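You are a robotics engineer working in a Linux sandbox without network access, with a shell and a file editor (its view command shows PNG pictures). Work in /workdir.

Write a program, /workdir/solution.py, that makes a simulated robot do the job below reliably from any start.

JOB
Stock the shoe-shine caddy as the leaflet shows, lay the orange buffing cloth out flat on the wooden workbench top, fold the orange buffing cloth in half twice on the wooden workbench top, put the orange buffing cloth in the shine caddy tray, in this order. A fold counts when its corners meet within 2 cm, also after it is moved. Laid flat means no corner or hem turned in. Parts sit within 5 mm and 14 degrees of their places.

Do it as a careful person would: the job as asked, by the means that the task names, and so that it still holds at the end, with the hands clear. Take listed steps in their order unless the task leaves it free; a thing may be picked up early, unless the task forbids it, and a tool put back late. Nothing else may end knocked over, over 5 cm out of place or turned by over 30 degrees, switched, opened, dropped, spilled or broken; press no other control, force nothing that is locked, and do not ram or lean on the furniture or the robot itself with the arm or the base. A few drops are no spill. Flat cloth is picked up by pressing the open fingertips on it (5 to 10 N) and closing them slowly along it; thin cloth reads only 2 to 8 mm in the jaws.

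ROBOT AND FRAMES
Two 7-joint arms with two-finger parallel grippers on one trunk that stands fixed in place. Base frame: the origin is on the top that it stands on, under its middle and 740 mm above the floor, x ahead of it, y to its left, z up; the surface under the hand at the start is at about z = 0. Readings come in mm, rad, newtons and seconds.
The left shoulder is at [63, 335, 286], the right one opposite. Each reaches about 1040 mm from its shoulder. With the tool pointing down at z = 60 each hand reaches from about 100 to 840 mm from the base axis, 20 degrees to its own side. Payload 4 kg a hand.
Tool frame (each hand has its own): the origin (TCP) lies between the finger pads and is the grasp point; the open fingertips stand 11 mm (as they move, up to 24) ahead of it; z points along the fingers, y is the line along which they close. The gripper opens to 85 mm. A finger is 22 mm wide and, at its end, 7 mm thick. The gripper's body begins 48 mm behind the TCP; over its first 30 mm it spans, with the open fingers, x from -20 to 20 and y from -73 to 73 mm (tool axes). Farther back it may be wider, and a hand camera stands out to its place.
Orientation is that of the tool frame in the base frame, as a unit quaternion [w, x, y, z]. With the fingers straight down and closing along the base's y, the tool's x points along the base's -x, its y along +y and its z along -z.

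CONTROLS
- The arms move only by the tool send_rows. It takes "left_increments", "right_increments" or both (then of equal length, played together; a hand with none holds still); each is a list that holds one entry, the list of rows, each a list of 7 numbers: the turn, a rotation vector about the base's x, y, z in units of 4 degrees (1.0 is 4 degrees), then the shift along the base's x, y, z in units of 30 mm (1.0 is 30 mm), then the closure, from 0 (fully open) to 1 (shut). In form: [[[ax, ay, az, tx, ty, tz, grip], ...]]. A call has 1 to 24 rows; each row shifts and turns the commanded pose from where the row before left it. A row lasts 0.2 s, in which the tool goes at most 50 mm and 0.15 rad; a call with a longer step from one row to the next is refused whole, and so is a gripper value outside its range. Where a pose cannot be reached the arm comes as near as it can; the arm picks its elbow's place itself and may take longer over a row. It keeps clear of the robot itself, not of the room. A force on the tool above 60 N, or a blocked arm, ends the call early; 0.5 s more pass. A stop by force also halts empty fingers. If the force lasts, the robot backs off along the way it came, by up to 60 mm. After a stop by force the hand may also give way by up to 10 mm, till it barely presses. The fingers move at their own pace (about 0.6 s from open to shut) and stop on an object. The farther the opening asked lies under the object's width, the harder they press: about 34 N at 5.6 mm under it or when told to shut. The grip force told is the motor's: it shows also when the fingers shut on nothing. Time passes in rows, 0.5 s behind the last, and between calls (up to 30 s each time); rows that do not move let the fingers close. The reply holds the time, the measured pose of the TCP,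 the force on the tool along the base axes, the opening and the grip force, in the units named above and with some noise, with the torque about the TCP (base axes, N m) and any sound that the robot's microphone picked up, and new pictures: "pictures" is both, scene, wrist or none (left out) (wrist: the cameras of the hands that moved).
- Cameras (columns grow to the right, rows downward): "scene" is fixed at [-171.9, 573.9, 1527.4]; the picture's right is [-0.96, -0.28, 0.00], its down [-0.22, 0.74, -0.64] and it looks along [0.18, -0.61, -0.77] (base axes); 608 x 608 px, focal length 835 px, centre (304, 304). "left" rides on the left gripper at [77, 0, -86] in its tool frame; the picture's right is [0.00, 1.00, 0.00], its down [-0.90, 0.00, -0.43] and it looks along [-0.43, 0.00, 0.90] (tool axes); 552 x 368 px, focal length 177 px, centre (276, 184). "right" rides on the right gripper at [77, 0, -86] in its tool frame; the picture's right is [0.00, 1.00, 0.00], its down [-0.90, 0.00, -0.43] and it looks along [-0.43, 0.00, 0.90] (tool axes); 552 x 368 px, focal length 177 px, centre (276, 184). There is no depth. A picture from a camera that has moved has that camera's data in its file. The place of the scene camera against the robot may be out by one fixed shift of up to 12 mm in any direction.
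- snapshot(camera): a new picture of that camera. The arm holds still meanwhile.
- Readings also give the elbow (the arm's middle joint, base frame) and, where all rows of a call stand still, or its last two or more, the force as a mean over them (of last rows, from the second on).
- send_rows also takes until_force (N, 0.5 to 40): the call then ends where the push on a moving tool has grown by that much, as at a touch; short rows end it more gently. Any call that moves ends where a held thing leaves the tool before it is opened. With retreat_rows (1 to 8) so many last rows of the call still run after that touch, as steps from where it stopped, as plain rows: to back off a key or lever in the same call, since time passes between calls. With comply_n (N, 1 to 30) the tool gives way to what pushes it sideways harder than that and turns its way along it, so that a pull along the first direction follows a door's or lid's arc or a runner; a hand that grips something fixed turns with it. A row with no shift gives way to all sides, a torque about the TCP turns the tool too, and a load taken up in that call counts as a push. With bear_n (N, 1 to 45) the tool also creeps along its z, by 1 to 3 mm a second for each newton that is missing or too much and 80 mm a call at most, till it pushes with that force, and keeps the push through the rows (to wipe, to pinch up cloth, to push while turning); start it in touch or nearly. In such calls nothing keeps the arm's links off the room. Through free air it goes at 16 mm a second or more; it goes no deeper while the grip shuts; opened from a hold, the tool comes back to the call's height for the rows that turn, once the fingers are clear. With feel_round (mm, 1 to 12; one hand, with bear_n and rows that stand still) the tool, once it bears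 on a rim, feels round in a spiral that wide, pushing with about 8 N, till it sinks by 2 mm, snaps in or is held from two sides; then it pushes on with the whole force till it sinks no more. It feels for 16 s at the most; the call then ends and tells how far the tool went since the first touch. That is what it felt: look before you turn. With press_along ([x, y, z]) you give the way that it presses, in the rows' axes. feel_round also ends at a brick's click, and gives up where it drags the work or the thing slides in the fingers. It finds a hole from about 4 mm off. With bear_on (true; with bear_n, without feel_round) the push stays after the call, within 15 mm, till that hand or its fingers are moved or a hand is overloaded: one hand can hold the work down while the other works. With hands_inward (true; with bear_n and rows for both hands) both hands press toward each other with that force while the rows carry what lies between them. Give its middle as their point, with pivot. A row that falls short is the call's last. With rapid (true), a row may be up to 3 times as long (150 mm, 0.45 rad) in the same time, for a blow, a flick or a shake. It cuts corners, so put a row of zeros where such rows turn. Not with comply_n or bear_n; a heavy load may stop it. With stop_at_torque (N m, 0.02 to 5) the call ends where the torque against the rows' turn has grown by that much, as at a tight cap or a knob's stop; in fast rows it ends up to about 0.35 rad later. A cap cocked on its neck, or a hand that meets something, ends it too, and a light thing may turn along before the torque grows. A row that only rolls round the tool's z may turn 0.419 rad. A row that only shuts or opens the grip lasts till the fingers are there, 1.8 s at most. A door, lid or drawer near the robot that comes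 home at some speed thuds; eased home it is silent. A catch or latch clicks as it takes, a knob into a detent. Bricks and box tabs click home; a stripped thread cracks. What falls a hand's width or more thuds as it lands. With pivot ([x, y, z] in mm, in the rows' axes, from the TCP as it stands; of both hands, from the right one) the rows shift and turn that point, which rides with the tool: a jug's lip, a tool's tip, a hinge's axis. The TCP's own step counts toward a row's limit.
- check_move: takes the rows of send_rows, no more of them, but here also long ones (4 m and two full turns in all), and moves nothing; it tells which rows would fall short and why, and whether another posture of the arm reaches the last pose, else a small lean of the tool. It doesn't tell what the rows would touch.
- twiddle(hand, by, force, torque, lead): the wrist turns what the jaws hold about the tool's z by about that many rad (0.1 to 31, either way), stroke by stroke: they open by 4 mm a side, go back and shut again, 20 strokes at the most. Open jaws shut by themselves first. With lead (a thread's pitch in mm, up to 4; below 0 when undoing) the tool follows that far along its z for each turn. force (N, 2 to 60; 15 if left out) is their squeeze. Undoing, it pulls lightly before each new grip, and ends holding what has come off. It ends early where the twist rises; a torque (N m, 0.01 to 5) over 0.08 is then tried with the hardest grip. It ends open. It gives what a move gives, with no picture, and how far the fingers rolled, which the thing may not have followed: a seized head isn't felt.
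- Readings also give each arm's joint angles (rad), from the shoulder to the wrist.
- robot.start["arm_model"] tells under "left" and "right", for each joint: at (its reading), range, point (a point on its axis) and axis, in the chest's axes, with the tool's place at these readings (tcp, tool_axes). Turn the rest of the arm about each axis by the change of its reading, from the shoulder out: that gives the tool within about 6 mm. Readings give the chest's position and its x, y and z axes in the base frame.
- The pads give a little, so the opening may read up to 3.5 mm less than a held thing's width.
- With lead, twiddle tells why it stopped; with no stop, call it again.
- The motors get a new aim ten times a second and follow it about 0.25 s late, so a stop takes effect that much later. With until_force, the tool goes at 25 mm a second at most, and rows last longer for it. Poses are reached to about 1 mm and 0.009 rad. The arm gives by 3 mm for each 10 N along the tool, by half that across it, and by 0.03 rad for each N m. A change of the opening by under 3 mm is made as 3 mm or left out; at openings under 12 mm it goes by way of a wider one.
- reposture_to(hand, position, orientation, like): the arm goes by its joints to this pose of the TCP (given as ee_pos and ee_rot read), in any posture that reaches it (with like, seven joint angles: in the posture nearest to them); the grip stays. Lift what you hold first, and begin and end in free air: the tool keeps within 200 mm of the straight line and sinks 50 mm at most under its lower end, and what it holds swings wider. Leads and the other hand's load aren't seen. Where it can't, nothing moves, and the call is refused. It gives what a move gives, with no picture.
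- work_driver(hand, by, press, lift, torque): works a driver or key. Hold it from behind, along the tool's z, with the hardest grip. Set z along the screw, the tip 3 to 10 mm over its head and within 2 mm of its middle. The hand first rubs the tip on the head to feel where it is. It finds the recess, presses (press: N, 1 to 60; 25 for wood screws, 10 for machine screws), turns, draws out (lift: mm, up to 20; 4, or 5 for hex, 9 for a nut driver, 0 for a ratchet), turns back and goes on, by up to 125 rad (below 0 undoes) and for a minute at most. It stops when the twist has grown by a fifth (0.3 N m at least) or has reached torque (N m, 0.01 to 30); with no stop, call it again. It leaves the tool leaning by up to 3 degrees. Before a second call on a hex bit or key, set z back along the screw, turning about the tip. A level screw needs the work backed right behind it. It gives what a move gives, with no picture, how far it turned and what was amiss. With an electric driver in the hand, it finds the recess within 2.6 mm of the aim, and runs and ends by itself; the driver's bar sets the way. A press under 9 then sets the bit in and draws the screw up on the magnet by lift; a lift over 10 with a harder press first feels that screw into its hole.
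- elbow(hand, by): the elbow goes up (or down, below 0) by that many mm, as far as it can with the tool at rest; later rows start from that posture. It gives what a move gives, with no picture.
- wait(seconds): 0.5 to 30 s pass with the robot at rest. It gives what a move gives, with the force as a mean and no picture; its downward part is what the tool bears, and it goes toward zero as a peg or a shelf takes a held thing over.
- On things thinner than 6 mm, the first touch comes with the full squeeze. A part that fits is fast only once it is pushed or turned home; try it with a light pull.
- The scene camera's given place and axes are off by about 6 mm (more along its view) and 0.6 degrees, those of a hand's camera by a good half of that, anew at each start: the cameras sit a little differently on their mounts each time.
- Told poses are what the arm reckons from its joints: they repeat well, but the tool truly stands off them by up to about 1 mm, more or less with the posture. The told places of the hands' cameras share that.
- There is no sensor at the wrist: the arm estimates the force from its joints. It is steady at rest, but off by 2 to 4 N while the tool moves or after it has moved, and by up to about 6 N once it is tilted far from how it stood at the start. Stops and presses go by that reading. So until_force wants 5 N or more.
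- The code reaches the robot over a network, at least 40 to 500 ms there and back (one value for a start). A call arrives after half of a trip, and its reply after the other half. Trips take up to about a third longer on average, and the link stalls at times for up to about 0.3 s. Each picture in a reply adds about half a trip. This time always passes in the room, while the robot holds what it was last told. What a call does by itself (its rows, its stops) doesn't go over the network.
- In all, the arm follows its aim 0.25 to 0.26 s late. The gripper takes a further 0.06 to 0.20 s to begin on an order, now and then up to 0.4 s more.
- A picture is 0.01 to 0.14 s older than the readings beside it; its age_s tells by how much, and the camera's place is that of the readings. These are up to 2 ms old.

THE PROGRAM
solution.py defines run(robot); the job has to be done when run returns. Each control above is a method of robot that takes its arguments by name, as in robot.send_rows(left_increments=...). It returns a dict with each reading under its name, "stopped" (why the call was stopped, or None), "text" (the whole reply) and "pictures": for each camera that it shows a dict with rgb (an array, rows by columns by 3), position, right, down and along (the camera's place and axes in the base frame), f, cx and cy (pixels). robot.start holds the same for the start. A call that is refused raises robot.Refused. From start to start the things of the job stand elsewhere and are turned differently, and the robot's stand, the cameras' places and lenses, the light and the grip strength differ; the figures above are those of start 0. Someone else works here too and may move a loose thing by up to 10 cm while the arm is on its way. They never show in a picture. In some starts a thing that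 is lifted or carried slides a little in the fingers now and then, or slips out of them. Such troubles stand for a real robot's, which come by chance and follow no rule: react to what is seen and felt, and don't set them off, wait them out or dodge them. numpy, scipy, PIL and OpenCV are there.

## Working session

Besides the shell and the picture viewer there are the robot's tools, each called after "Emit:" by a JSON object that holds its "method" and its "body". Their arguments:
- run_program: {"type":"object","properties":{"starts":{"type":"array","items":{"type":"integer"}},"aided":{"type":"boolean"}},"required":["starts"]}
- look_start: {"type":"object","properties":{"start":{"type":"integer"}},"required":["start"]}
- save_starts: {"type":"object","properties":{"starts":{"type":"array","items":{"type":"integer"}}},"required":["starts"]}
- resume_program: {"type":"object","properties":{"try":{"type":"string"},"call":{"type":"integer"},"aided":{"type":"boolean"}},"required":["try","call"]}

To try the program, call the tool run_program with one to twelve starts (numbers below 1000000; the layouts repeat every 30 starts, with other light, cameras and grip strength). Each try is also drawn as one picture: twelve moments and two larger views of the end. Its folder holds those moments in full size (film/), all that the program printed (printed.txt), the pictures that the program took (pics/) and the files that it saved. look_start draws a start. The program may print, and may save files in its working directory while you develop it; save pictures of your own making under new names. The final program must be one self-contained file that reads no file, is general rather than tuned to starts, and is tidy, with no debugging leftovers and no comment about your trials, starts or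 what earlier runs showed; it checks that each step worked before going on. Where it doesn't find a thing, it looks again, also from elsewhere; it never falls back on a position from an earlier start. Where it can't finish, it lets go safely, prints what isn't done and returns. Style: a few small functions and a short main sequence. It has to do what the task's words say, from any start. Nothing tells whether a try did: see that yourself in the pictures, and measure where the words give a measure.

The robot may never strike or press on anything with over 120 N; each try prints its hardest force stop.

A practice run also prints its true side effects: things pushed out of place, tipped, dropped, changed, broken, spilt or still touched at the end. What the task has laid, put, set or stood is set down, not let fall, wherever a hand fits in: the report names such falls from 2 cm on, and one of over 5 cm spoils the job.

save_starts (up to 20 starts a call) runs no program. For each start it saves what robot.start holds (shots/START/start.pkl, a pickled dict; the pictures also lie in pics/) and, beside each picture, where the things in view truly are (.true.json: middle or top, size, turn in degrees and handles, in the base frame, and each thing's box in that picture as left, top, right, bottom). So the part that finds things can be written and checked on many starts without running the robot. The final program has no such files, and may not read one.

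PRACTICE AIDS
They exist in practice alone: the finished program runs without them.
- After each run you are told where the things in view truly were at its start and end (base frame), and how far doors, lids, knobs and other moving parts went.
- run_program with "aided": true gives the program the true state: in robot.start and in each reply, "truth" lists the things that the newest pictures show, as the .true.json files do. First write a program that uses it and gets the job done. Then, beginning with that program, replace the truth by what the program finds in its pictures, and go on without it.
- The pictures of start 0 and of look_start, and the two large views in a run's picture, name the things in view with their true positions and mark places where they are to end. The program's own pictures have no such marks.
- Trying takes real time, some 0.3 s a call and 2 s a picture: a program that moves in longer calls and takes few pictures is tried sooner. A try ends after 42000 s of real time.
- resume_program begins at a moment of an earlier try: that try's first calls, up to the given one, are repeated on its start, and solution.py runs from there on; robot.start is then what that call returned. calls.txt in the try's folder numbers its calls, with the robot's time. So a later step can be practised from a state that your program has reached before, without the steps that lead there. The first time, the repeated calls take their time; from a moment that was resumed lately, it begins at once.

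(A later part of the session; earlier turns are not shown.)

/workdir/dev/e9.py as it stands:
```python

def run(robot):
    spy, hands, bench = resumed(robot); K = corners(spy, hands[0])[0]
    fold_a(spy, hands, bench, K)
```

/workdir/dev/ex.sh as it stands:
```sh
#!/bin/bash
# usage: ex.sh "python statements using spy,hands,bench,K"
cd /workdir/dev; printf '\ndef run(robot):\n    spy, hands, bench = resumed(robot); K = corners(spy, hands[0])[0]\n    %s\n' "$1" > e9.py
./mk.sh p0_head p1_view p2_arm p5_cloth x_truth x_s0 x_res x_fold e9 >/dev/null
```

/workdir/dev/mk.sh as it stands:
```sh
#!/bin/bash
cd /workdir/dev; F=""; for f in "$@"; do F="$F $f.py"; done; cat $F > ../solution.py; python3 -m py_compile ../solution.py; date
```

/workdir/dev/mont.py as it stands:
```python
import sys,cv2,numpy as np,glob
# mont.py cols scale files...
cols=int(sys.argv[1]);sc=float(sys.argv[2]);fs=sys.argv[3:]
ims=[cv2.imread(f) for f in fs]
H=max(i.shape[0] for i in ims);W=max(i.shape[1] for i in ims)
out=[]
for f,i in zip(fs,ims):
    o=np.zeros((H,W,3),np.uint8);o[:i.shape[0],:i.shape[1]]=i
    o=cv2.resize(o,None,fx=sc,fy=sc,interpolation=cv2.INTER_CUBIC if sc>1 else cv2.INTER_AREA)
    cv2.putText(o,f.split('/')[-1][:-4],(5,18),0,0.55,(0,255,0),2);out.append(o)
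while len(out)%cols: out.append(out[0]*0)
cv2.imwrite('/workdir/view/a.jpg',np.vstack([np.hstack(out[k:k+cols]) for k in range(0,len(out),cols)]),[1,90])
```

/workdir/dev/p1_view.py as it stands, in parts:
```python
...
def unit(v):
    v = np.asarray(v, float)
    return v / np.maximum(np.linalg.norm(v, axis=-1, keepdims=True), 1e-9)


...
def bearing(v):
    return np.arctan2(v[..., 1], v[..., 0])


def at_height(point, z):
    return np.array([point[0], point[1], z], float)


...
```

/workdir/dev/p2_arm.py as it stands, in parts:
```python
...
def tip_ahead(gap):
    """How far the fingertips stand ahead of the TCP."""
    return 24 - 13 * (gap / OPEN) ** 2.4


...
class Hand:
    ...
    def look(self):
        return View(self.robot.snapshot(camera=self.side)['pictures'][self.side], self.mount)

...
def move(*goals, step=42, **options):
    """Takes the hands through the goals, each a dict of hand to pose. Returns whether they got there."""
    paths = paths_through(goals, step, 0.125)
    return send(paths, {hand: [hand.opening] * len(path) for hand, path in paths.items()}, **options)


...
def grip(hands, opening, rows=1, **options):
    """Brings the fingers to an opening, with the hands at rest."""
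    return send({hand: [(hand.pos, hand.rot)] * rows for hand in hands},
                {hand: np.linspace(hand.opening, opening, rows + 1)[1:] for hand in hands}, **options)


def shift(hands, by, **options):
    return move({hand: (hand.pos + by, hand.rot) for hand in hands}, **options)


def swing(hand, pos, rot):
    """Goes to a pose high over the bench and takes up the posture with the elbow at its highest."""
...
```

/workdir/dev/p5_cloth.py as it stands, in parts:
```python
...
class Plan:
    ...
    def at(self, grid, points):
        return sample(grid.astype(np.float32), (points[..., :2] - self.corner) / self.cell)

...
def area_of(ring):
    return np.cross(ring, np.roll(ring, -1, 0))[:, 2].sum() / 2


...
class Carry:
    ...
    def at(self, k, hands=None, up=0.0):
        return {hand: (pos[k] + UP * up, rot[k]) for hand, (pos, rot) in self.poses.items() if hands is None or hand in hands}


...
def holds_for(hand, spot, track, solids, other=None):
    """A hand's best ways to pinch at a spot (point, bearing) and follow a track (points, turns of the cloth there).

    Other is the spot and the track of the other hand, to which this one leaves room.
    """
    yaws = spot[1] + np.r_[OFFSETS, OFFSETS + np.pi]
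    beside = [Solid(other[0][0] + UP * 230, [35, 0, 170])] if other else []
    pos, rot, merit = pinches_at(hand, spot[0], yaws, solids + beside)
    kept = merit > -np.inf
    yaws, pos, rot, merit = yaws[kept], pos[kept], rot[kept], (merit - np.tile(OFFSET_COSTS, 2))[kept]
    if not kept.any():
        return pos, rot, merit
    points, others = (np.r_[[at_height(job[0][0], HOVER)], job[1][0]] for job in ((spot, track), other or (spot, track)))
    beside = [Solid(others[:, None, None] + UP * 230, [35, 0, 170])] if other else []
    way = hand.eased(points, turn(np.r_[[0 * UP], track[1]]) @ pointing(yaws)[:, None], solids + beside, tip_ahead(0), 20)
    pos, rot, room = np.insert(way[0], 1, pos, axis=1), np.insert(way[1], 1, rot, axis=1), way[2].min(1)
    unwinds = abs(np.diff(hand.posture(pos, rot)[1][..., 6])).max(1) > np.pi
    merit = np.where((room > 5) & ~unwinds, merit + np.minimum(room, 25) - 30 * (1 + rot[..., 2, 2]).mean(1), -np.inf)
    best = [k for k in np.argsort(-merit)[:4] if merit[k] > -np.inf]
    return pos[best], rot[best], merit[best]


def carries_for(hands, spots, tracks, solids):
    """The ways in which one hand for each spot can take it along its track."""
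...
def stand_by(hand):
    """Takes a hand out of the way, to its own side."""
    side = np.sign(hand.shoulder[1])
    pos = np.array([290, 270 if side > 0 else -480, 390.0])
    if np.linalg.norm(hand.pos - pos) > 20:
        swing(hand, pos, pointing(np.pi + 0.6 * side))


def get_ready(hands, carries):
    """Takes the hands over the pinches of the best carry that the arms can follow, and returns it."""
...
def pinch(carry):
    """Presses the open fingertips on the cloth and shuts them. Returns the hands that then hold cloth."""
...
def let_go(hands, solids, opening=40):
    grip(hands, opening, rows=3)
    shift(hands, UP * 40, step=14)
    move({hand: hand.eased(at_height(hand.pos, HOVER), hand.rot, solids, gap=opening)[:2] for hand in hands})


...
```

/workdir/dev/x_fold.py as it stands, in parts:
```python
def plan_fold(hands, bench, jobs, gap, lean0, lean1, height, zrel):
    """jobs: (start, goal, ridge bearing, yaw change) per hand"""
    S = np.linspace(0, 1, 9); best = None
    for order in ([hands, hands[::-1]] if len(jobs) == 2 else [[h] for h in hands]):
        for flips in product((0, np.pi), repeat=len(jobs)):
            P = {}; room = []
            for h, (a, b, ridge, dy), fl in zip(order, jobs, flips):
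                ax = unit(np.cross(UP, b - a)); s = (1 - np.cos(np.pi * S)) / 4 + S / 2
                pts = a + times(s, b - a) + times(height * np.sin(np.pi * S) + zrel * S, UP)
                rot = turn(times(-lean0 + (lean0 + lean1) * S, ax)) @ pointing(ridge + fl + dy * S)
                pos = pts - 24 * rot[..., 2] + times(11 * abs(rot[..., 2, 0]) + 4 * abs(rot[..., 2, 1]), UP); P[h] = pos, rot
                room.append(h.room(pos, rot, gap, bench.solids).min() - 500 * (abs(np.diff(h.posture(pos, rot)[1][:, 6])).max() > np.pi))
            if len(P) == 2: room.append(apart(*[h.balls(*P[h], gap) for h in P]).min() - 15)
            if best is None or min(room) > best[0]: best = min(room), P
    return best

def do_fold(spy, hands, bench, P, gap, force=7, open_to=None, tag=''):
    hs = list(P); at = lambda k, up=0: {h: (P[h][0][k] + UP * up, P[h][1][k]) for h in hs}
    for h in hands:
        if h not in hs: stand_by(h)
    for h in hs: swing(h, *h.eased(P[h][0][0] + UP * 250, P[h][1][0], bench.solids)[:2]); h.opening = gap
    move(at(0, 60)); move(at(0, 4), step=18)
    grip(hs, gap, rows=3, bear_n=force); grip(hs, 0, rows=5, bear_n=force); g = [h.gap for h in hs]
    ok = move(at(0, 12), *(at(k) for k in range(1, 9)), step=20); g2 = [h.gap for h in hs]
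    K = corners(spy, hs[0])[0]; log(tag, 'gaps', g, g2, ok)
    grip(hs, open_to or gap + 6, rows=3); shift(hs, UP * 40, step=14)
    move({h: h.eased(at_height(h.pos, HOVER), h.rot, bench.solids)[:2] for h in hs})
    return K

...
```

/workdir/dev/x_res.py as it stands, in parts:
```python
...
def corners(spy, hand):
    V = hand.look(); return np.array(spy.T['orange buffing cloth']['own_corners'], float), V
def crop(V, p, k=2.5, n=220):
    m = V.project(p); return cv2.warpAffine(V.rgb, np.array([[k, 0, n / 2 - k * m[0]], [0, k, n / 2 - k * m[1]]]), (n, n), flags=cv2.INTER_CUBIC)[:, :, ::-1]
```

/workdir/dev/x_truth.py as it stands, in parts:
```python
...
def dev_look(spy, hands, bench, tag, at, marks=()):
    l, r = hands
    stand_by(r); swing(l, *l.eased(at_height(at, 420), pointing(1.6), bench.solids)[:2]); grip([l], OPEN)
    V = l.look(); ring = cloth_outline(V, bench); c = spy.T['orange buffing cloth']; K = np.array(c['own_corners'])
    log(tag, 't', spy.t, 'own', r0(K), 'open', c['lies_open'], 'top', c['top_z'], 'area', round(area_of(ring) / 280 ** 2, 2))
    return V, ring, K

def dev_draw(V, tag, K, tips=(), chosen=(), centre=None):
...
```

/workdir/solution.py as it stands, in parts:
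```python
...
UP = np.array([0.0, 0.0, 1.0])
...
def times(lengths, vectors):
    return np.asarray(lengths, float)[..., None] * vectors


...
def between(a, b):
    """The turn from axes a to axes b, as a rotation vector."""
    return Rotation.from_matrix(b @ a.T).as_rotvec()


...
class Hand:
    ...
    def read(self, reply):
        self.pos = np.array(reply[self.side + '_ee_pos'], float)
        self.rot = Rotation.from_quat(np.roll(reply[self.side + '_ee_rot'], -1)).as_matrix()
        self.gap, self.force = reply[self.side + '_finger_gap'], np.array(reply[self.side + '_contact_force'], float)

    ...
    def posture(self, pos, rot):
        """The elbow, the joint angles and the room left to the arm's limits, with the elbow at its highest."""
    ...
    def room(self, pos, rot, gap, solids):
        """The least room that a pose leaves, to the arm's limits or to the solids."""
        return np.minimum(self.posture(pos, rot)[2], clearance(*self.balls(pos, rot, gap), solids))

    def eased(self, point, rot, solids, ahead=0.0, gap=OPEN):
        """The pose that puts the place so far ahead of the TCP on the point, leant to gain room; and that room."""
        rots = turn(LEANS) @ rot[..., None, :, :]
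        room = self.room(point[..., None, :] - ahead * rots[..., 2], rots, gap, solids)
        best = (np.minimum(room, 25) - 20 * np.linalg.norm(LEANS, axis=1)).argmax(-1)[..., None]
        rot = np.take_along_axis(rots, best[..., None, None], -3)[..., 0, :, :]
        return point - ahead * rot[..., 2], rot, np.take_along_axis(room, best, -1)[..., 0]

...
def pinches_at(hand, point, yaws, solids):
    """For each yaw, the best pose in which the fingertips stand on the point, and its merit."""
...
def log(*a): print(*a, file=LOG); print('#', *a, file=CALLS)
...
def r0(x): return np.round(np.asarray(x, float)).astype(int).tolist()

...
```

```bash
cd /workdir; cat runs/015_start0/moves.txt | cut -c1-200; python3 dev/mont.py 2 1 runs/015_start0/top_f1.png runs/015_start0/pics/00[23]*.png
```

```text
1 210.7 look<corners snap {'camera': 'left'} 
# rooms [-31, -32, -33, -67]
2 214.3 swing<do_fold repo   l[143.1, -144.3, 274.1] F[0, -1, 0] g84.8
3 218.6 swing<do_fold repo   r[380.9, -38.4, 274.6] F[1, 0, 1] g39.6
4 220.5 do_fold<fold_a send   l[143.6, -144.0, 85.3] F[0, 0, 0] g23.6 r[381.1, -40.3, 85.7] F[0, 0, 1] g23.6
5 222.2 do_fold<fold_a send   l[143.3, -144.3, 29.3] F[0, 0, 1] g23.6 r[380.6, -38.9, 28.1] F[1, 0, 1] g23.6
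6 223.4 do_fold<fold_a send {'bear_n': 7}  l[143.3, -144.9, 25.6] F[0, 0, 3] g23.6 r[381.1, -38.0, 26.1] F[0, -2, 6] g24.0
7 230.4 do_fold<fold_a send {'bear_n': 7}  l[143.3, -145.3, 25.5] F[-1, 0, 7] g2.4 r[381.1, -38.3, 26.1] F[-1, -1, 7] g0.0
#   ! 235.8 left hand short: row 22 (row 22: joint 4 at its end (1 is at the shoulder); short by 12.0 mm and 0.0 rad)
8 235.8 do_fold<fold_a send   l[65.4, 105.9, 64.2] F[-1, -1, 1] g2.4 r[303.8, 190.3, 55.5] F[0, -1, 1] g0.0
9 235.8 look<corners snap {'camera': 'left'} 
#  gaps [2.4, 0.0] [2.4, 0.0] False
10 238.1 do_fold<fold_a send   l[65.4, 105.7, 64.2] F[-1, 0, 1] g29.9 r[303.9, 190.0, 55.7] F[0, -1, 1] g29.9
11 239.3 do_fold<fold_a send   l[64.8, 106.1, 104.2] F[-1, -1, 0] g29.9 r[304.2, 189.5, 96.7] F[0, -1, 1] g29.9
12 241.2 do_fold<fold_a send   l[64.6, 105.8, 309.8] F[0, 0, 0] g29.9 r[304.5, 189.0, 309.2] F[0, 1, 1] g29.9
13 246.7 swing<stand_by repo   r[290.2, -479.7, 389.6] F[1, -1, 0] g29.9
14 249.2 swing<dev_look repo   l[221.5, 36.5, 420.0] F[-1, 0, 1] g29.9
15 250.7 dev_look<fold_a send   l[221.3, 36.6, 420.0] F[-1, 0, 1] g85.2
16 250.7 look<dev_look snap {'camera': 'left'} 
# f1 t 250.7 own [[39, 124, 17], [267, -45, 1], [318, 219, 1], [38, 134, 1]] open 0.54 top 41.0 area 0.61
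# FOLD1 k 0 held [-44, 5, 48] [-237, 127, 0] miss [-10, -2, 16] [-237, 127, 0] slid [2, -4] [-4, -9] top 41.0[ WARN:0@0.009] global loadsave.cpp:275 findDecoder imread_('runs/015_start0/pics/00[23]*.png'): can't open/read file: check file path/integrity
Traceback (most recent call last):
  File "/workdir/dev/mont.py", line 5, in <module>
    H=max(i.shape[0] for i in ims);W=max(i.shape[1] for i in ims)
  File "/workdir/dev/mont.py", line 5, in <genexpr>
    H=max(i.shape[0] for i in ims);W=max(i.shape[1] for i in ims)
          ^^^^^^^
AttributeError: 'NoneType' object has no attribute 'shape'
```

View /workdir/view/a.jpg

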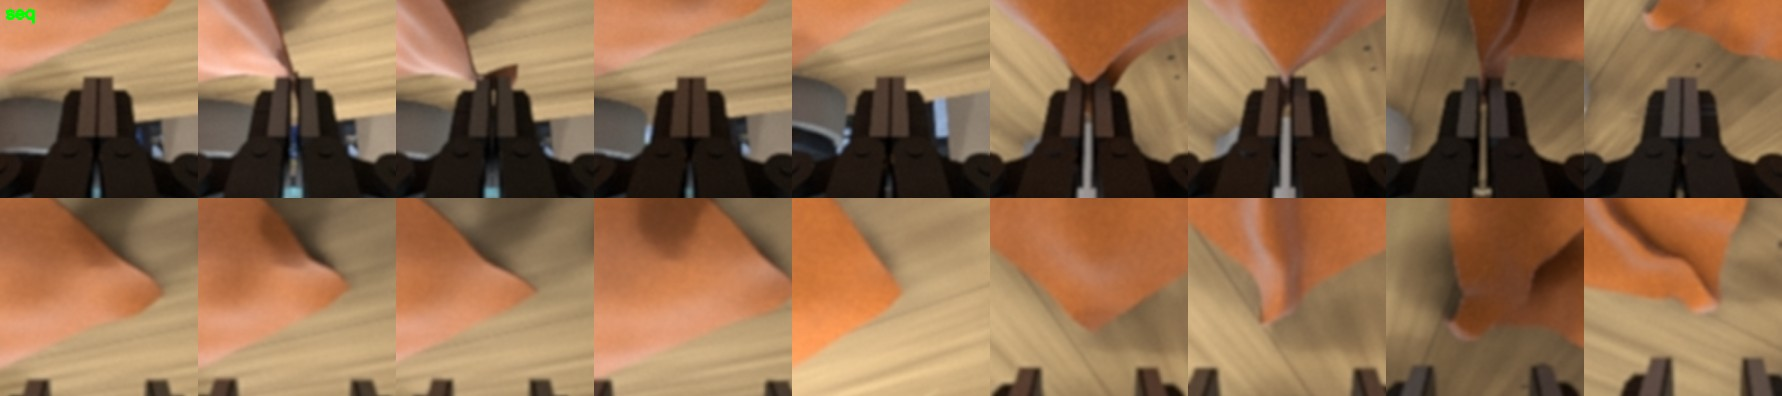

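```bash
cd /workdir; for s in 4 5 7 3; do grep -B1 "^# a[0-9] t" runs/012_start$s/moves.txt | tail -2 | cut -c1-170; done; ls runs/015_start0/pics; ls runs/012_start4; tail -3 runs/012_start4/calls.txt | cut -c1-200; grep -n "" runs/012_start0/calls.txt | sed -n 73,78p | cut -c1-120; grep -B1 "^# a[0-9] t" runs/012_start0/moves.txt | tail -2 | cut -c1-170
```

```text
76 198.8 look<dev_look snap {'camera': 'left'} 
# a4 t 198.8 own [[238, -324, 8], [409, -119, 1], [199, 88, 1], [19, -115, 17]] open 0.94 top 17.0 area 1.12
104 319.0 look<dev_look snap {'camera': 'left'} 
# a5 t 319.0 own [[113, 69, 1], [17, -194, 1], [316, -290, 3], [391, -24, 4]] open 0.96 top 17.0 area 1.15
117 376.8 look<dev_look snap {'camera': 'left'} 
# a6 t 376.8 own [[335, 67, 8], [417, -150, 1], [287, 20, 1], [159, -123, 1]] open 0.39 top 40.0 area 0.45
107 267.3 look<dev_look snap {'camera': 'left'} 
# a6 t 267.3 own [[398, -121, 1], [221, 67, 1], [-8, -115, 2], [196, -309, 1]] open 0.94 top 15.0 area 1.11
102_left.json
102_left.png
112_left.json
112_left.png
120_left.json
120_left.png
calls.txt
film
film.png
log.txt
moves.txt
pics
printed.txt
solution.py
top_a0.png
top_a1.png
top_a2.png
top_a3.png
top_a4.png
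top_f1.png
top_f2.png
102 279.8 s reposture_to
103 281.1 s send_rows
104 281.3 s snapshot
73:73 206.6 s reposture_to
74:74 209.2 s reposture_to
75:75 210.7 s send_rows
76:76 210.9 s snapshot
77:77 220.7 s reposture_to
78:78 225.8 s reposture_to
76 210.7 look<dev_look snap {'camera': 'left'} 
# a4 t 210.7 own [[135, -162, 1], [397, -46, 1], [308, 220, 4], [43, 133, 1]] open 0.94 top 19.0 area 1.08
```

```bash
cd /workdir; python3 - <<'EOF'
import re
s=open('dev/x_fold.py').read()
old=s[s.index("                pos = pts - 24"):s.index("            if len(P) == 2")]
new='''                r0_ = rot.copy(); rot[1:] = h.eased(pts[1:] + 4 * UP, rot[1:], bench.solids, 24, 20)[1]
                if not lean0: rot[0] = pinches_at(h, a, np.array([ridge + fl]), bench.solids)[1][0]
                pos = pts - 24 * rot[..., 2] + times(11 * abs(rot[..., 2, 0]) + 4 * abs(rot[..., 2, 1]), UP); P[h] = pos, rot
                cost += 12 * sum(np.linalg.norm(between(p, q)) * w for p, q, w in zip(r0_, rot, [1, .2, .2, .2, .2, .2, .2, .5, 2]))
                room.append(h.room(pos, rot, gap, bench.solids).min() - 500 * (abs(np.diff(h.posture(pos, rot)[1][:, 6])).max() > np.pi))
'''
s=s.replace(old,new).replace("P = {}; room = []","P = {}; room = []; cost = 0").replace("if best is None or min(room) > best[0]: best = min(room), P","m = min(min(room), 12) - cost - 100 * (min(room) < 3)\n            if best is None or m > best[0]: best = m, P")
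s=s.replace("log(tag, 'gaps', g, g2, ok)","log(tag, 'gaps', g, g2, ok, 'end lean', [r0(np.degrees(np.arcsin(h.rot[:2, 2]))) for h in hs])")
open('dev/x_fold.py','w').write(s)
EOF
cat > dev/res.sh <<'EOF'
#!/bin/bash
# res.sh n : logs and top views of the last n runs
cd /workdir; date; F=""; for d in $(ls -d runs/* | tail -$1); do echo "$d: $(tail -1 $d/solution.py | cut -c1-150)"; grep -v " own \[" $d/log.txt | cut -c1-200; F="$F $(ls $d/top_*.png)"; done; python3 dev/mont.py ${2:-6} ${3:-0.7} $F
EOF
chmod +x dev/res.sh; dev/ex.sh "fold_a(spy, hands, bench, K, gap=32, a=15, b=15)"
```

```text
(no output)
```

Emit:
{"method": "resume_program", "body": {"try": "012_start0", "call": 75, "aided": true}}

```text
start 0: the program ran to its end; ended at 258 s after 17 calls; force stops 0; side effects: none; picture: runs/016_start0/film.png
truly, at the start (base frame, mm): black polish tin middle [50.0, -776.0, 21.0], turned -118.0 degrees; tan polish tin middle [200.0, -712.0, 24.0], turned -90.0 degrees; leather cream bottle middle [117.0, -712.0, 48.0], turned -90.0 degrees; polish dauber middle [282.0, -753.0, 55.0], turned -126.0 degrees; orange buffing cloth middle [165.0, -146.0, 23.0], its own corners [[127.0, -121.0, 1.0], [72.0, -190.0, 13.0], [191.0, -102.0, 31.0], [194.0, -26.0, 1.0]], 22% lying open; wooden workbench top top [340.0, -340.0, 0.0], turned -90.0 degrees; shine caddy tray top [181.0, -535.0, 18.0], turned -90.0 degrees; shining board middle [145.0, -590.0, 6.0], turned -90.0 degrees; blue work t-shirt middle [482.0, 143.0, 44.0], its own corners (two of the hem, then the upper outer ends) [[388.0, 135.0, 4.0], [492.0, 161.0, 2.0], [401.0, 14.0, 12.0], [413.0, 202.0, 1.0]], the middle of its top edge [592.0, 111.0, 4.0], 12% lying open;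 wooden shine caddy middle [145.0, -535.0, 28.0], turned -90.0 degrees; caddy leaflet middle [479.0, -377.0, 133.0], turned -105.0 degrees
truly, at the end (base frame, mm): black polish tin middle [50.0, -776.0, 21.0], turned -118.0 degrees; tan polish tin middle [200.0, -712.0, 24.0], turned -90.0 degrees; leather cream bottle middle [117.0, -712.0, 48.0], turned -90.0 degrees; polish dauber middle [282.0, -753.0, 55.0], turned -126.0 degrees; orange buffing cloth middle [165.0, 29.0, 5.0], its own corners [[152.0, -160.0, 1.0], [315.0, 58.0, 8.0], [78.0, 142.0, 16.0], [41.0, 133.0, 1.0]], 56% lying open; wooden workbench top top [340.0, -340.0, 0.0], turned -90.0 degrees; shine caddy tray top [181.0, -535.0, 18.0], turned -90.0 degrees; caddy leaflet middle [479.0, -377.0, 133.0], turned -105.0 degrees; wooden shine caddy middle [145.0, -535.0, 28.0], turned -90.0 degrees; shining board middle [145.0, -590.0, 6.0], turned -90.0 degrees
```

```bash
cd /workdir; dev/ex.sh "fold_a(spy, hands, bench, K, gap=32, a=10, b=22, ridge=0)"
```

```text
(no output)
```

Emit:
{"method": "resume_program", "body": {"try": "012_start0", "call": 75, "aided": true}}

```text
start 0: the program ran to its end; ended at 252 s after 18 calls; force stops 0; side effects: none; picture: runs/017_start0/film.png
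truly, at the start (base frame, mm): black polish tin middle [50.0, -776.0, 21.0], turned -118.0 degrees; tan polish tin middle [200.0, -712.0, 24.0], turned -90.0 degrees; leather cream bottle middle [117.0, -712.0, 48.0], turned -90.0 degrees; polish dauber middle [282.0, -753.0, 55.0], turned -126.0 degrees; orange buffing cloth middle [165.0, -146.0, 23.0], its own corners [[127.0, -121.0, 1.0], [72.0, -190.0, 13.0], [191.0, -102.0, 31.0], [194.0, -26.0, 1.0]], 22% lying open; wooden workbench top top [340.0, -340.0, 0.0], turned -90.0 degrees; shine caddy tray top [181.0, -535.0, 18.0], turned -90.0 degrees; shining board middle [145.0, -590.0, 6.0], turned -90.0 degrees; blue work t-shirt middle [482.0, 143.0, 44.0], its own corners (two of the hem, then the upper outer ends) [[388.0, 135.0, 4.0], [492.0, 161.0, 2.0], [401.0, 14.0, 12.0], [413.0, 202.0, 1.0]], the middle of its top edge [592.0, 111.0, 4.0], 12% lying open; wooden shine caddy middle [145.0, -535.0, 28.0], turned -90.0 degrees; caddy leaflet middle [479.0, -377.0, 133.0], turned -105.0 degrees
truly, at the end (base frame, mm): black polish tin middle [50.0, -776.0, 21.0], turned -118.0 degrees; tan polish tin middle [200.0, -712.0, 24.0], turned -90.0 degrees; leather cream bottle middle [117.0, -712.0, 48.0], turned -90.0 degrees; polish dauber middle [282.0, -753.0, 55.0], turned -126.0 degrees; orange buffing cloth middle [251.0, -75.0, 4.0], its own corners [[121.0, -162.0, 1.0], [387.0, -77.0, 1.0], [379.0, -31.0, 7.0], [131.0, -141.0, 5.0]], 43% lying open; wooden workbench top top [340.0, -340.0, 0.0], turned -90.0 degrees; shine caddy tray top [181.0, -535.0, 18.0], turned -90.0 degrees; caddy leaflet middle [479.0, -377.0, 133.0], turned -105.0 degrees; wooden shine caddy middle [145.0, -535.0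, 28.0], turned -90.0 degrees; shining board middle [145.0, -590.0, 6.0], turned -90.0 degrees
```

```bash
cd /workdir; dev/res.sh 2
```

```text
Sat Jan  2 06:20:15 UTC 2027
runs/016_start0:     fold_a(spy, hands, bench, K, gap=32, a=15, b=15)
rooms [-153, -124, -134, -132]
 gaps [0.0, 2.4] [0.0, 2.4] True end lean [[-11, -6], [-24, 10]]
FOLD1 k 1 held [-236, 134, 4] [-36, 6, 2] miss [-237, 133, 7] [-37, 7, 15] slid [-16, -5] [2, -1] top 29.0
runs/017_start0:     fold_a(spy, hands, bench, K, gap=32, a=10, b=22, ridge=0)
rooms [-143, -128, -122, -155]
  ! refused reposture_to it found no way there; nothing moved
  ! 215.9 right hand short: row 11 (row 11: the arm would meet the other arm; short by 25.0 mm and 0.017 rad)
 gaps [2.4, 2.0] [2.4, 2.0] True end lean [[0, 13], [0, 0]]
FOLD1 k 2 held [-46, 4, 10] [-13, 18, 3] miss [-46, -7, 6] [-17, 16, 4] slid [26, 19] [-4, -13] top 21.0
```

View /workdir/view/a.jpg

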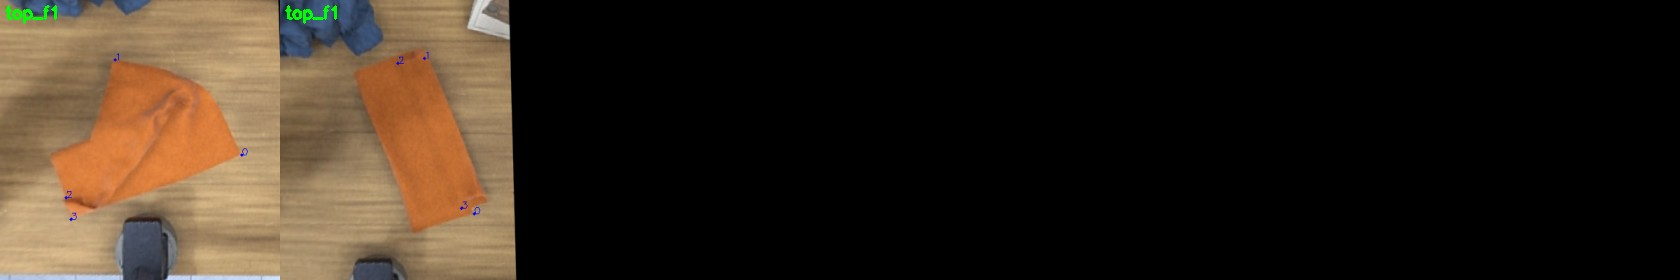

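```bash
cd /workdir
cat > dev/x_fold.py <<'EOF'

OFFSETS, OFFSET_COSTS = np.array([0.0]), [0]
def lay(spot, way, back, high, run, yaw=0.0, zrel=7):
    pts = [spot + along * way + z * UP for along, z in ((-back / 2, high / 2), (-back, high), (-back + 25, high - 30), (-back + 0.5 * run, 0.47 * high), (-back + run - 25, 22), (-back + run, zrel))]
    return np.array(pts), times([yaw / 2] + [yaw] * 5, UP)
def report(spy, hands, bench, tag, at, pairs, u):
    V, ring, K = dev_look(spy, hands, bench, tag, at); dev_draw(V, tag, K, centre=ring.mean(0)); M = np.array([u, np.cross(UP, u), UP])
    log(tag, 'miss', [r0(M @ (K[i] - K[j])) for i, j in pairs], 'top', spy.T['orange buffing cloth']['top_z'], 'area', round(area_of(ring) / 9e4, 3)); return K, ring
def carry_out(spy, hands, bench, found, gap, step=20, rel=None):
    global PINCH_GAP
    PINCH_GAP = gap; c = get_ready(hands, found)
    if not c: log('no plan', len(found)); return None
    held = pinch(c); g = [h.gap for h in c.poses]
    if len(held) == len(c.poses): move(c.at(1, up=15), *(c.at(k) for k in range(2, 8)), step=step)
    log(' merit', round(c.merit), 'gaps', g, [h.gap for h in c.poses], 'lean', [r0(np.degrees(np.arcsin(h.rot[:2, 2]))) for h in c.poses])
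    let_go(held, bench.solids, rel or gap); return c
def fold_a(spy, hands, bench, K, gap=36, inset=14, back=60, high=175, run=190, off=0, tag='f1', **k):
    found = []
    for n in range(4):
        A, B, C, D = np.roll(K * [1, 1, 0] + UP, -n, 0); P, Q = (A + D) / 2, (B + C) / 2; e = unit(Q - P); u = unit(np.cross(UP, e)); u *= np.sign(u @ (D - A))
        spots = [(P + inset * e + off * u, bearing(e)), (Q - inset * e + off * u, bearing(e))]
        for c in carries_for(hands, spots, [lay(p, u, back, high, run) for p, _ in spots], bench.solids): c.n, c.u = n, u; found.append(c)
    c = carry_out(spy, hands, bench, found, gap, **k); n = c.n
    K, ring = report(spy, hands, bench, tag, K.mean(0), [(n, (n + 3) % 4), ((n + 1) % 4, (n + 2) % 4)], c.u)
    return np.roll(K, -n, 0), c.u, ring, [(i + n) % 4 for i in range(4)]
def fold_b(spy, hands, bench, K, u, ring, ids, two=True, gap=40, inset=14, back=60, high=175, run=190, tag='f2', **k):
    P, Q = ((K[0] + K[3]) / 2) * [1, 1, 0] + UP * 2, ((K[1] + K[2]) / 2) * [1, 1, 0] + UP * 2; e = unit(Q - P); u = np.cross(UP, e) * np.sign(np.cross(UP, e) @ u); M = (P + Q) / 2; found = []
    width = ((ring - M) @ u)[abs((ring - M) @ e) < 15].max(); log(' width', round(width))
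    for w in (e, -e):
        if two:
            spots = [(M + inset * u, bearing(u)), (M + (width - inset) * u, bearing(u))]; tracks = [lay(p, w, back, high, run) for p, _ in spots]
        else:
            spots = [(M + inset * u, bearing(u))]; tracks = [lay(spots[0][0], unit(w - u), back, 225, run + 50)]
        for c in carries_for(hands, spots, tracks, bench.solids): c.u = w; found.append(c)
    c = carry_out(spy, hands, bench, found, gap, **k)
    if c: return report(spy, hands, bench, tag, K.mean(0) + 70 * u, [(ids[0], ids[1]), (ids[3], ids[2]), (ids[0], ids[3]), (ids[1], ids[2])], c.u)
EOF
dev/ex.sh "fold_b(spy, hands, bench, *fold_a(spy, hands, bench, K))"
```

```text
(no output)
```

Emit:
{"method": "resume_program", "body": {"try": "012_start0", "call": 75, "aided": true}}

```text
start 0: the program ran to its end; ended at 256 s after 16 calls; force stops 0; side effects: none; picture: runs/018_start0/film.png
truly, at the start (base frame, mm): black polish tin middle [50.0, -776.0, 21.0], turned -118.0 degrees; tan polish tin middle [200.0, -712.0, 24.0], turned -90.0 degrees; leather cream bottle middle [117.0, -712.0, 48.0], turned -90.0 degrees; polish dauber middle [282.0, -753.0, 55.0], turned -126.0 degrees; orange buffing cloth middle [165.0, -146.0, 23.0], its own corners [[127.0, -121.0, 1.0], [72.0, -190.0, 13.0], [191.0, -102.0, 31.0], [194.0, -26.0, 1.0]], 22% lying open; wooden workbench top top [340.0, -340.0, 0.0], turned -90.0 degrees; shine caddy tray top [181.0, -535.0, 18.0], turned -90.0 degrees; shining board middle [145.0, -590.0, 6.0], turned -90.0 degrees; blue work t-shirt middle [482.0, 143.0, 44.0], its own corners (two of the hem, then the upper outer ends) [[388.0, 135.0, 4.0], [492.0, 161.0, 2.0], [401.0, 14.0, 12.0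], [413.0, 202.0, 1.0]], the middle of its top edge [592.0, 111.0, 4.0], 12% lying open; wooden shine caddy middle [145.0, -535.0, 28.0], turned -90.0 degrees; caddy leaflet middle [479.0, -377.0, 133.0], turned -105.0 degrees
truly, at the end (base frame, mm): black polish tin middle [50.0, -776.0, 21.0], turned -118.0 degrees; tan polish tin middle [200.0, -712.0, 24.0], turned -90.0 degrees; leather cream bottle middle [117.0, -712.0, 48.0], turned -90.0 degrees; polish dauber middle [282.0, -753.0, 55.0], turned -126.0 degrees; orange buffing cloth middle [164.0, 15.0, 3.0], its own corners [[281.0, -109.0, 4.0], [280.0, -107.0, 5.0], [177.0, 187.0, 3.0], [168.0, 184.0, 6.0]], 50% lying open; wooden workbench top top [340.0, -340.0, 0.0], turned -90.0 degrees; shine caddy tray top [181.0, -535.0, 18.0], turned -90.0 degrees; caddy leaflet middle [479.0, -377.0, 133.0], turned -105.0 degrees; wooden shine caddy middle [145.0, -535.0, 28.0], turned -90.0 degrees; shining board middle [145.0, -590.0, 6.0], turned -90.0 degrees
```

```bash
cd /workdir; dev/res.sh 1 2 1
```

```text
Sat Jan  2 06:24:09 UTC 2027
runs/018_start0:     fold_b(spy, hands, bench, *fold_a(spy, hands, bench, K))
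 merit 100 gaps [2.7, 2.4] [2.4, 2.7] lean [[-11, -7], [-24, 10]]
f1 miss [[0, -2, 1], [-9, 0, -3]] top 18.0 area 0.501
 width 138
no plan 0
```

View /workdir/view/a.jpg

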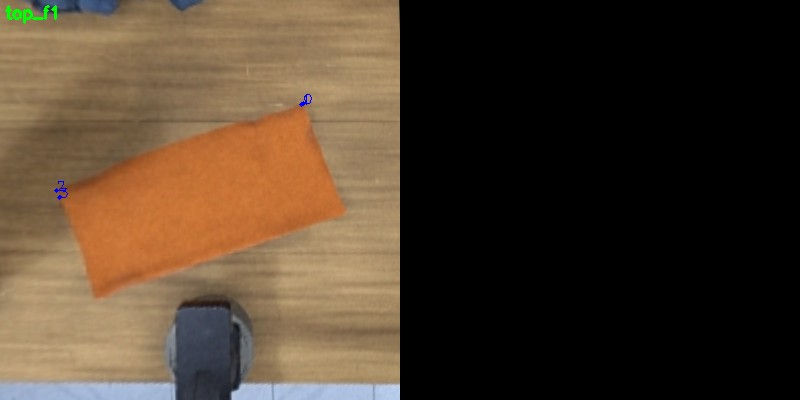

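```bash
cd /workdir; sed -i 's/\[35, 0, 170\]/[60, 0, 170]/' dev/p5_cloth.py; dev/ex.sh "fold_b(spy, hands, bench, *fold_a(spy, hands, bench, K), two=False)"
```

```text
(no output)
```

Emit:
{"method": "resume_program", "body": {"try": "012_start0", "call": 75, "aided": true}}

```text
start 0: the program ran to its end; ended at 306 s after 32 calls; force stops 0; side effects: none; picture: runs/019_start0/film.png
truly, at the start (base frame, mm): black polish tin middle [50.0, -776.0, 21.0], turned -118.0 degrees; tan polish tin middle [200.0, -712.0, 24.0], turned -90.0 degrees; leather cream bottle middle [117.0, -712.0, 48.0], turned -90.0 degrees; polish dauber middle [282.0, -753.0, 55.0], turned -126.0 degrees; orange buffing cloth middle [165.0, -146.0, 23.0], its own corners [[127.0, -121.0, 1.0], [72.0, -190.0, 13.0], [191.0, -102.0, 31.0], [194.0, -26.0, 1.0]], 22% lying open; wooden workbench top top [340.0, -340.0, 0.0], turned -90.0 degrees; shine caddy tray top [181.0, -535.0, 18.0], turned -90.0 degrees; shining board middle [145.0, -590.0, 6.0], turned -90.0 degrees; blue work t-shirt middle [482.0, 143.0, 44.0], its own corners (two of the hem, then the upper outer ends) [[388.0, 135.0, 4.0], [492.0, 161.0, 2.0], [401.0, 14.0, 12.0], [413.0, 202.0, 1.0]], the middle of its top edge [592.0, 111.0, 4.0], 12% lying open; wooden shine caddy middle [145.0, -535.0, 28.0], turned -90.0 degrees; caddy leaflet middle [479.0, -377.0, 133.0], turned -105.0 degrees
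truly, at the end (base frame, mm): black polish tin middle [50.0, -776.0, 21.0], turned -118.0 degrees; tan polish tin middle [200.0, -712.0, 24.0], turned -90.0 degrees; leather cream bottle middle [117.0, -712.0, 48.0], turned -90.0 degrees; polish dauber middle [282.0, -753.0, 55.0], turned -126.0 degrees; orange buffing cloth middle [216.0, 88.0, 11.0], its own corners [[253.0, -97.0, 1.0], [287.0, 93.0, 7.0], [291.0, 83.0, 1.0], [130.0, 145.0, 1.0]], 44% lying open; wooden workbench top top [340.0, -340.0, 0.0], turned -90.0 degrees; shine caddy tray top [181.0, -535.0, 18.0], turned -90.0 degrees; caddy leaflet middle [479.0, -377.0, 133.0], turned -105.0 degrees; wooden shine caddy middle [145.0, -535.0, 28.0], turned -90.0 degrees; shining board middle [145.0, -590.0, 6.0], turned -90.0 degrees
```

```bash
cd /workdir; dev/ex.sh "fold_b(spy, hands, bench, *fold_a(spy, hands, bench, K), two=True)"
```

```text
(no output)
```

Emit:
{"method": "resume_program", "body": {"try": "012_start0", "call": 75, "aided": true}}

```text
start 0: the program ran to its end; ended at 266 s after 16 calls; force stops 0; side effects: none; picture: runs/020_start0/film.png
truly, at the start (base frame, mm): black polish tin middle [50.0, -776.0, 21.0], turned -118.0 degrees; tan polish tin middle [200.0, -712.0, 24.0], turned -90.0 degrees; leather cream bottle middle [117.0, -712.0, 48.0], turned -90.0 degrees; polish dauber middle [282.0, -753.0, 55.0], turned -126.0 degrees; orange buffing cloth middle [165.0, -146.0, 23.0], its own corners [[127.0, -121.0, 1.0], [72.0, -190.0, 13.0], [191.0, -102.0, 31.0], [194.0, -26.0, 1.0]], 22% lying open; wooden workbench top top [340.0, -340.0, 0.0], turned -90.0 degrees; shine caddy tray top [181.0, -535.0, 18.0], turned -90.0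 degrees; shining board middle [145.0, -590.0, 6.0], turned -90.0 degrees; blue work t-shirt middle [482.0, 143.0, 44.0], its own corners (two of the hem, then the upper outer ends) [[388.0, 135.0, 4.0], [492.0, 161.0, 2.0], [401.0, 14.0, 12.0], [413.0, 202.0, 1.0]], the middle of its top edge [592.0, 111.0, 4.0], 12% lying open; wooden shine caddy middle [145.0, -535.0, 28.0], turned -90.0 degrees; caddy leaflet middle [479.0, -377.0, 133.0], turned -105.0 degrees
truly, at the end (base frame, mm): black polish tin middle [50.0, -776.0, 21.0], turned -118.0 degrees; tan polish tin middle [200.0, -712.0, 24.0], turned -90.0 degrees; leather cream bottle middle [117.0, -712.0, 48.0], turned -90.0 degrees; polish dauber middle [282.0, -753.0, 55.0], turned -126.0 degrees; orange buffing cloth middle [157.0, 10.0, 4.0], its own corners [[269.0, -116.0, 4.0], [270.0, -112.0, 3.0], [176.0, 182.0, 1.0], [159.0, 178.0, 8.0]], 50% lying open; wooden workbench top top [340.0, -340.0, 0.0], turned -90.0 degrees; shine caddy tray top [181.0, -535.0, 18.0], turned -90.0 degrees; caddy leaflet middle [479.0, -377.0, 133.0], turned -105.0 degrees; wooden shine caddy middle [145.0, -535.0, 28.0], turned -90.0 degrees; shining board middle [145.0, -590.0, 6.0], turned -90.0 degrees
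```

```bash
cd /workdir; dev/res.sh 2 4 1
```

```text
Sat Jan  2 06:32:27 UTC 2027
runs/019_start0:     fold_b(spy, hands, bench, *fold_a(spy, hands, bench, K), two=False)
 merit 100 gaps [3.6, 4.1] [2.0, 2.7] lean [[-10, -6], [-24, 10]]
f1 miss [[-1, -4, 0], [-13, 1, -4]] top 23.0 area 0.5
 width 138
 merit 50 gaps [2.7] [2.7] lean [[0, 0]]
  ! 293.1 right hand short: row 1 (row 1: the arm would meet the other arm; short by 29.0 mm and 0.0 rad)
f2 miss [[11, 0, 6], [-269, -36, 0], [168, -95, 6], [-112, -131, 0]] top 35.0 area 0.436
runs/020_start0:     fold_b(spy, hands, bench, *fold_a(spy, hands, bench, K), two=True)
 merit 100 gaps [2.4, 3.6] [2.4, 2.7] lean [[-11, -6], [-24, 10]]
f1 miss [[-2, -3, -1], [-17, 1, -7]] top 25.0 area 0.502
 width 138
no plan 0
```

View /workdir/view/a.jpg

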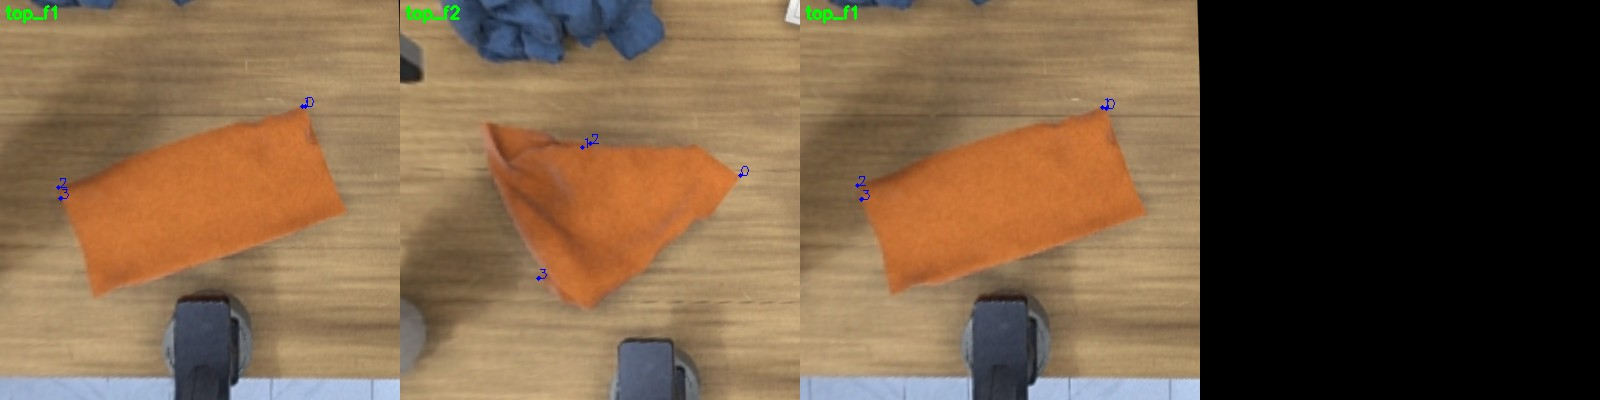

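```bash
cd /workdir; tail -3 runs/018_start0/calls.txt; cat runs/018_start0/moves.txt | cut -c1-190 | sed -n 4,14p
cat > dev/x_pin.py <<'EOF'

def pin(spy, h, bench, p, yaw, gap, force, rows=7, first=False, pitch=0, back=True):
    pos, rot, merit = pinches_at(h, p, np.array([yaw, yaw + np.pi]), bench.solids)
    k = merit.argmax() if first else int(np.argmin([np.linalg.norm(between(h.rot, q)) for q in rot])); rot = rot[k]; pos = p - rot[:, 2] * tip_ahead(gap)
    if first: swing(h, pos + UP * 300, rot)
    h.opening = gap; move({h: (pos + UP * 45, rot)}); move({h: (pos + UP * 6, rot)}, step=15)
    grip([h], gap, rows=3, bear_n=force); z0 = h.pos[2]; grip([h], 0, rows=rows, bear_n=force); g1 = h.gap; z1 = h.pos[2]; p1 = h.pos
    shift([h], UP * 35, step=15); g2 = h.gap; V1 = h.look(); tip = h.pos + 24 * h.rot[:, 2]
    move({h: (p1 + UP * 3, rot)}, step=15); grip([h], gap + 8, rows=4, **({'bear_n': 4} if back else {})); shift([h], UP * 45, step=14); K, V2 = corners(spy, h)
    log((gap, force, rows), 'z', z0, z1, 'gap', g1, g2, 'miss', r0(K[0] - K[1]), r0(K[2] - K[3]))
    return K, np.vstack([crop(V1, tip, 2), crop(V2, p, 1.5)])
def pins(spy, hands, bench, K, specs):
    l, r = hands; stand_by(l); cols = []
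    for n, (along, inset, ang, gap, force, rows) in enumerate(specs):
        P, Q = (K[0] + K[1]) / 2, (K[2] + K[3]) / 2; e = unit((Q - P) * [1, 1, 0]); u = np.cross(UP, e); p = at_height(P + along * e + inset * u, 3)
        K, im = pin(spy, r, bench, p, bearing(u) + np.radians(ang), gap, force, rows, n == 0); cols.append(im)
    cv2.imwrite('top_seq.png', np.hstack(cols))
EOF
sed -i 's/x_fold e9/x_fold x_pin e9/' dev/ex.sh
dev/ex.sh "pins(spy, hands, bench, K, [(80,25,0,40,12,7),(220,25,0,40,22,7),(150,25,0,60,8,10),(80,25,0,60,16,10),(220,25,0,28,12,5),(150,25,0,80,12,14),(80,14,90,44,8,7),(220,20,90,64,8,7)])"
```

```text
89 253.9 s reposture_to
90 255.4 s send_rows
91 255.6 s snapshot
4 221.0 can_move<get_ready chec  
5 223.3 pinch<carry_out send   l[181.6, 159.4, 104.9] F[-2, 0, 1] g36.4 r[260.7, -87.3, 105.6] F[0, 0, 1] g35.5
6 224.8 pinch<carry_out send   l[181.1, 158.8, 29.6] F[-1, 0, 1] g36.4 r[260.5, -87.1, 28.2] F[0, 0, 2] g35.5
7 226.1 pinch<carry_out send {'bear_n': 7}  l[180.4, 159.7, 26.1] F[0, 0, 1] g36.4 r[260.4, -86.8, 25.3] F[0, 1, 3] g35.5
8 233.8 pinch<carry_out send {'bear_n': 7}  l[181.2, 159.1, 28.3] F[0, 0, 8] g2.4 r[260.6, -86.6, 26.6] F[1, 0, 8] g2.7
9 239.4 carry_out<fold_a send   l[65.1, 120.0, 29.1] F[0, -3, 2] g2.7 r[142.2, -129.0, 29.4] F[0, 0, 2] g2.4
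#  merit 100 gaps [2.7, 2.4] [2.4, 2.7] lean [[-11, -7], [-24, 10]]
10 241.3 let_go<carry_out send   l[64.8, 120.2, 29.3] F[-1, -2, 2] g37.2 r[142.9, -129.2, 29.9] F[0, -1, 4] g36.0
11 242.6 let_go<carry_out send   l[65.1, 119.5, 67.9] F[0, -2, -1] g36.4 r[142.5, -128.9, 69.4] F[1, -1, 1] g36.4
12 244.5 let_go<carry_out send   l[65.1, 120.3, 310.1] F[-1, -2, 0] g36.4 r[142.5, -129.5, 309.5] F[1, 0, 1] g36.4
13 251.8 swing<stand_by repo   r[289.6, -480.2, 390.1] F[-1, 0, 1] g36.4
```

Emit:
{"method": "resume_program", "body": {"try": "018_start0", "call": 90, "aided": true}}

```text
start 0: the program ran to its end; ended at 407 s after 83 calls; force stops 0; side effects: none; picture: runs/021_start0/film.png
truly, at the start (base frame, mm): black polish tin middle [50.0, -776.0, 21.0], turned -118.0 degrees; tan polish tin middle [200.0, -712.0, 24.0], turned -90.0 degrees; leather cream bottle middle [117.0, -712.0, 48.0], turned -90.0 degrees; polish dauber middle [282.0, -753.0, 55.0], turned -126.0 degrees; orange buffing cloth middle [165.0, -146.0, 23.0], its own corners [[127.0, -121.0, 1.0], [72.0, -190.0, 13.0], [191.0, -102.0, 31.0], [194.0, -26.0, 1.0]], 22% lying open; wooden workbench top top [340.0, -340.0, 0.0], turned -90.0 degrees; shine caddy tray top [181.0, -535.0, 18.0], turned -90.0 degrees; shining board middle [145.0, -590.0, 6.0], turned -90.0 degrees; blue work t-shirt middle [482.0, 143.0, 44.0], its own corners (two of the hem, then the upper outer ends) [[388.0, 135.0, 4.0], [492.0, 161.0, 2.0], [401.0, 14.0, 12.0], [413.0, 202.0, 1.0]], the middle of its top edge [592.0, 111.0, 4.0], 12% lying open; wooden shine caddy middle [145.0, -535.0, 28.0], turned -90.0 degrees; caddy leaflet middle [479.0, -377.0, 133.0], turned -105.0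 degrees
truly, at the end (base frame, mm): black polish tin middle [50.0, -776.0, 21.0], turned -118.0 degrees; tan polish tin middle [200.0, -712.0, 24.0], turned -90.0 degrees; leather cream bottle middle [117.0, -712.0, 48.0], turned -90.0 degrees; polish dauber middle [282.0, -753.0, 55.0], turned -126.0 degrees; orange buffing cloth middle [211.0, 45.0, 6.0], its own corners [[319.0, -49.0, 5.0], [313.0, -35.0, 5.0], [271.0, 167.0, 7.0], [264.0, 163.0, 6.0]], 42% lying open; wooden workbench top top [340.0, -340.0, 0.0], turned -90.0 degrees; blue work t-shirt middle [482.0, 143.0, 44.0], its own corners (two of the hem, then the upper outer ends) [[388.0, 135.0, 4.0], [492.0, 161.0, 2.0], [401.0, 14.0, 12.0], [413.0, 202.0, 1.0]], the middle of its top edge [592.0, 111.0, 4.0], 12% lying open
```

```bash
cd /workdir; dev/res.sh 1 1 1
```

```text
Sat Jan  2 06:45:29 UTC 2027
runs/021_start0:     pins(spy, hands, bench, K, [(80,25,0,40,12,7),(220,25,0,40,22,7),(150,25,0,60,8,10),(80,25,0,60,16,10),(220,25,0,28,12,5),(150,25,0,80,12,14),(80,
(40, 12, 7) z 25.2 26.3 gap 4.1 2.4 miss [4, 6, -15] [13, 1, -5]
(40, 22, 7) z 24.4 26.3 gap 2.4 2.4 miss [-2, -3, -8] [24, -11, -10]
(60, 8, 10) z 21.9 27.5 gap 9.2 8.3 miss [-6, -21, -5] [22, -11, -8]
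(60, 16, 10) z 23.0 26.6 gap 8.8 8.0 miss [2, -9, -13] [23, -11, -8]
(28, 12, 5) z 25.9 26.2 gap 3.2 1.5 miss [2, -9, -13] [28, -17, -3]
(80, 12, 14) z 15.3 26.7 gap 7.1 6.0 miss [-2, -14, -8] [12, -4, -7]
(44, 8, 7) z 25.8 26.4 gap 2.0 2.0 miss [6, -15, 0] [14, -5, -7]
(64, 8, 7) z 20.8 26.4 gap 1.5 1.5 miss [6, -14, 0] [7, 4, 1]
```

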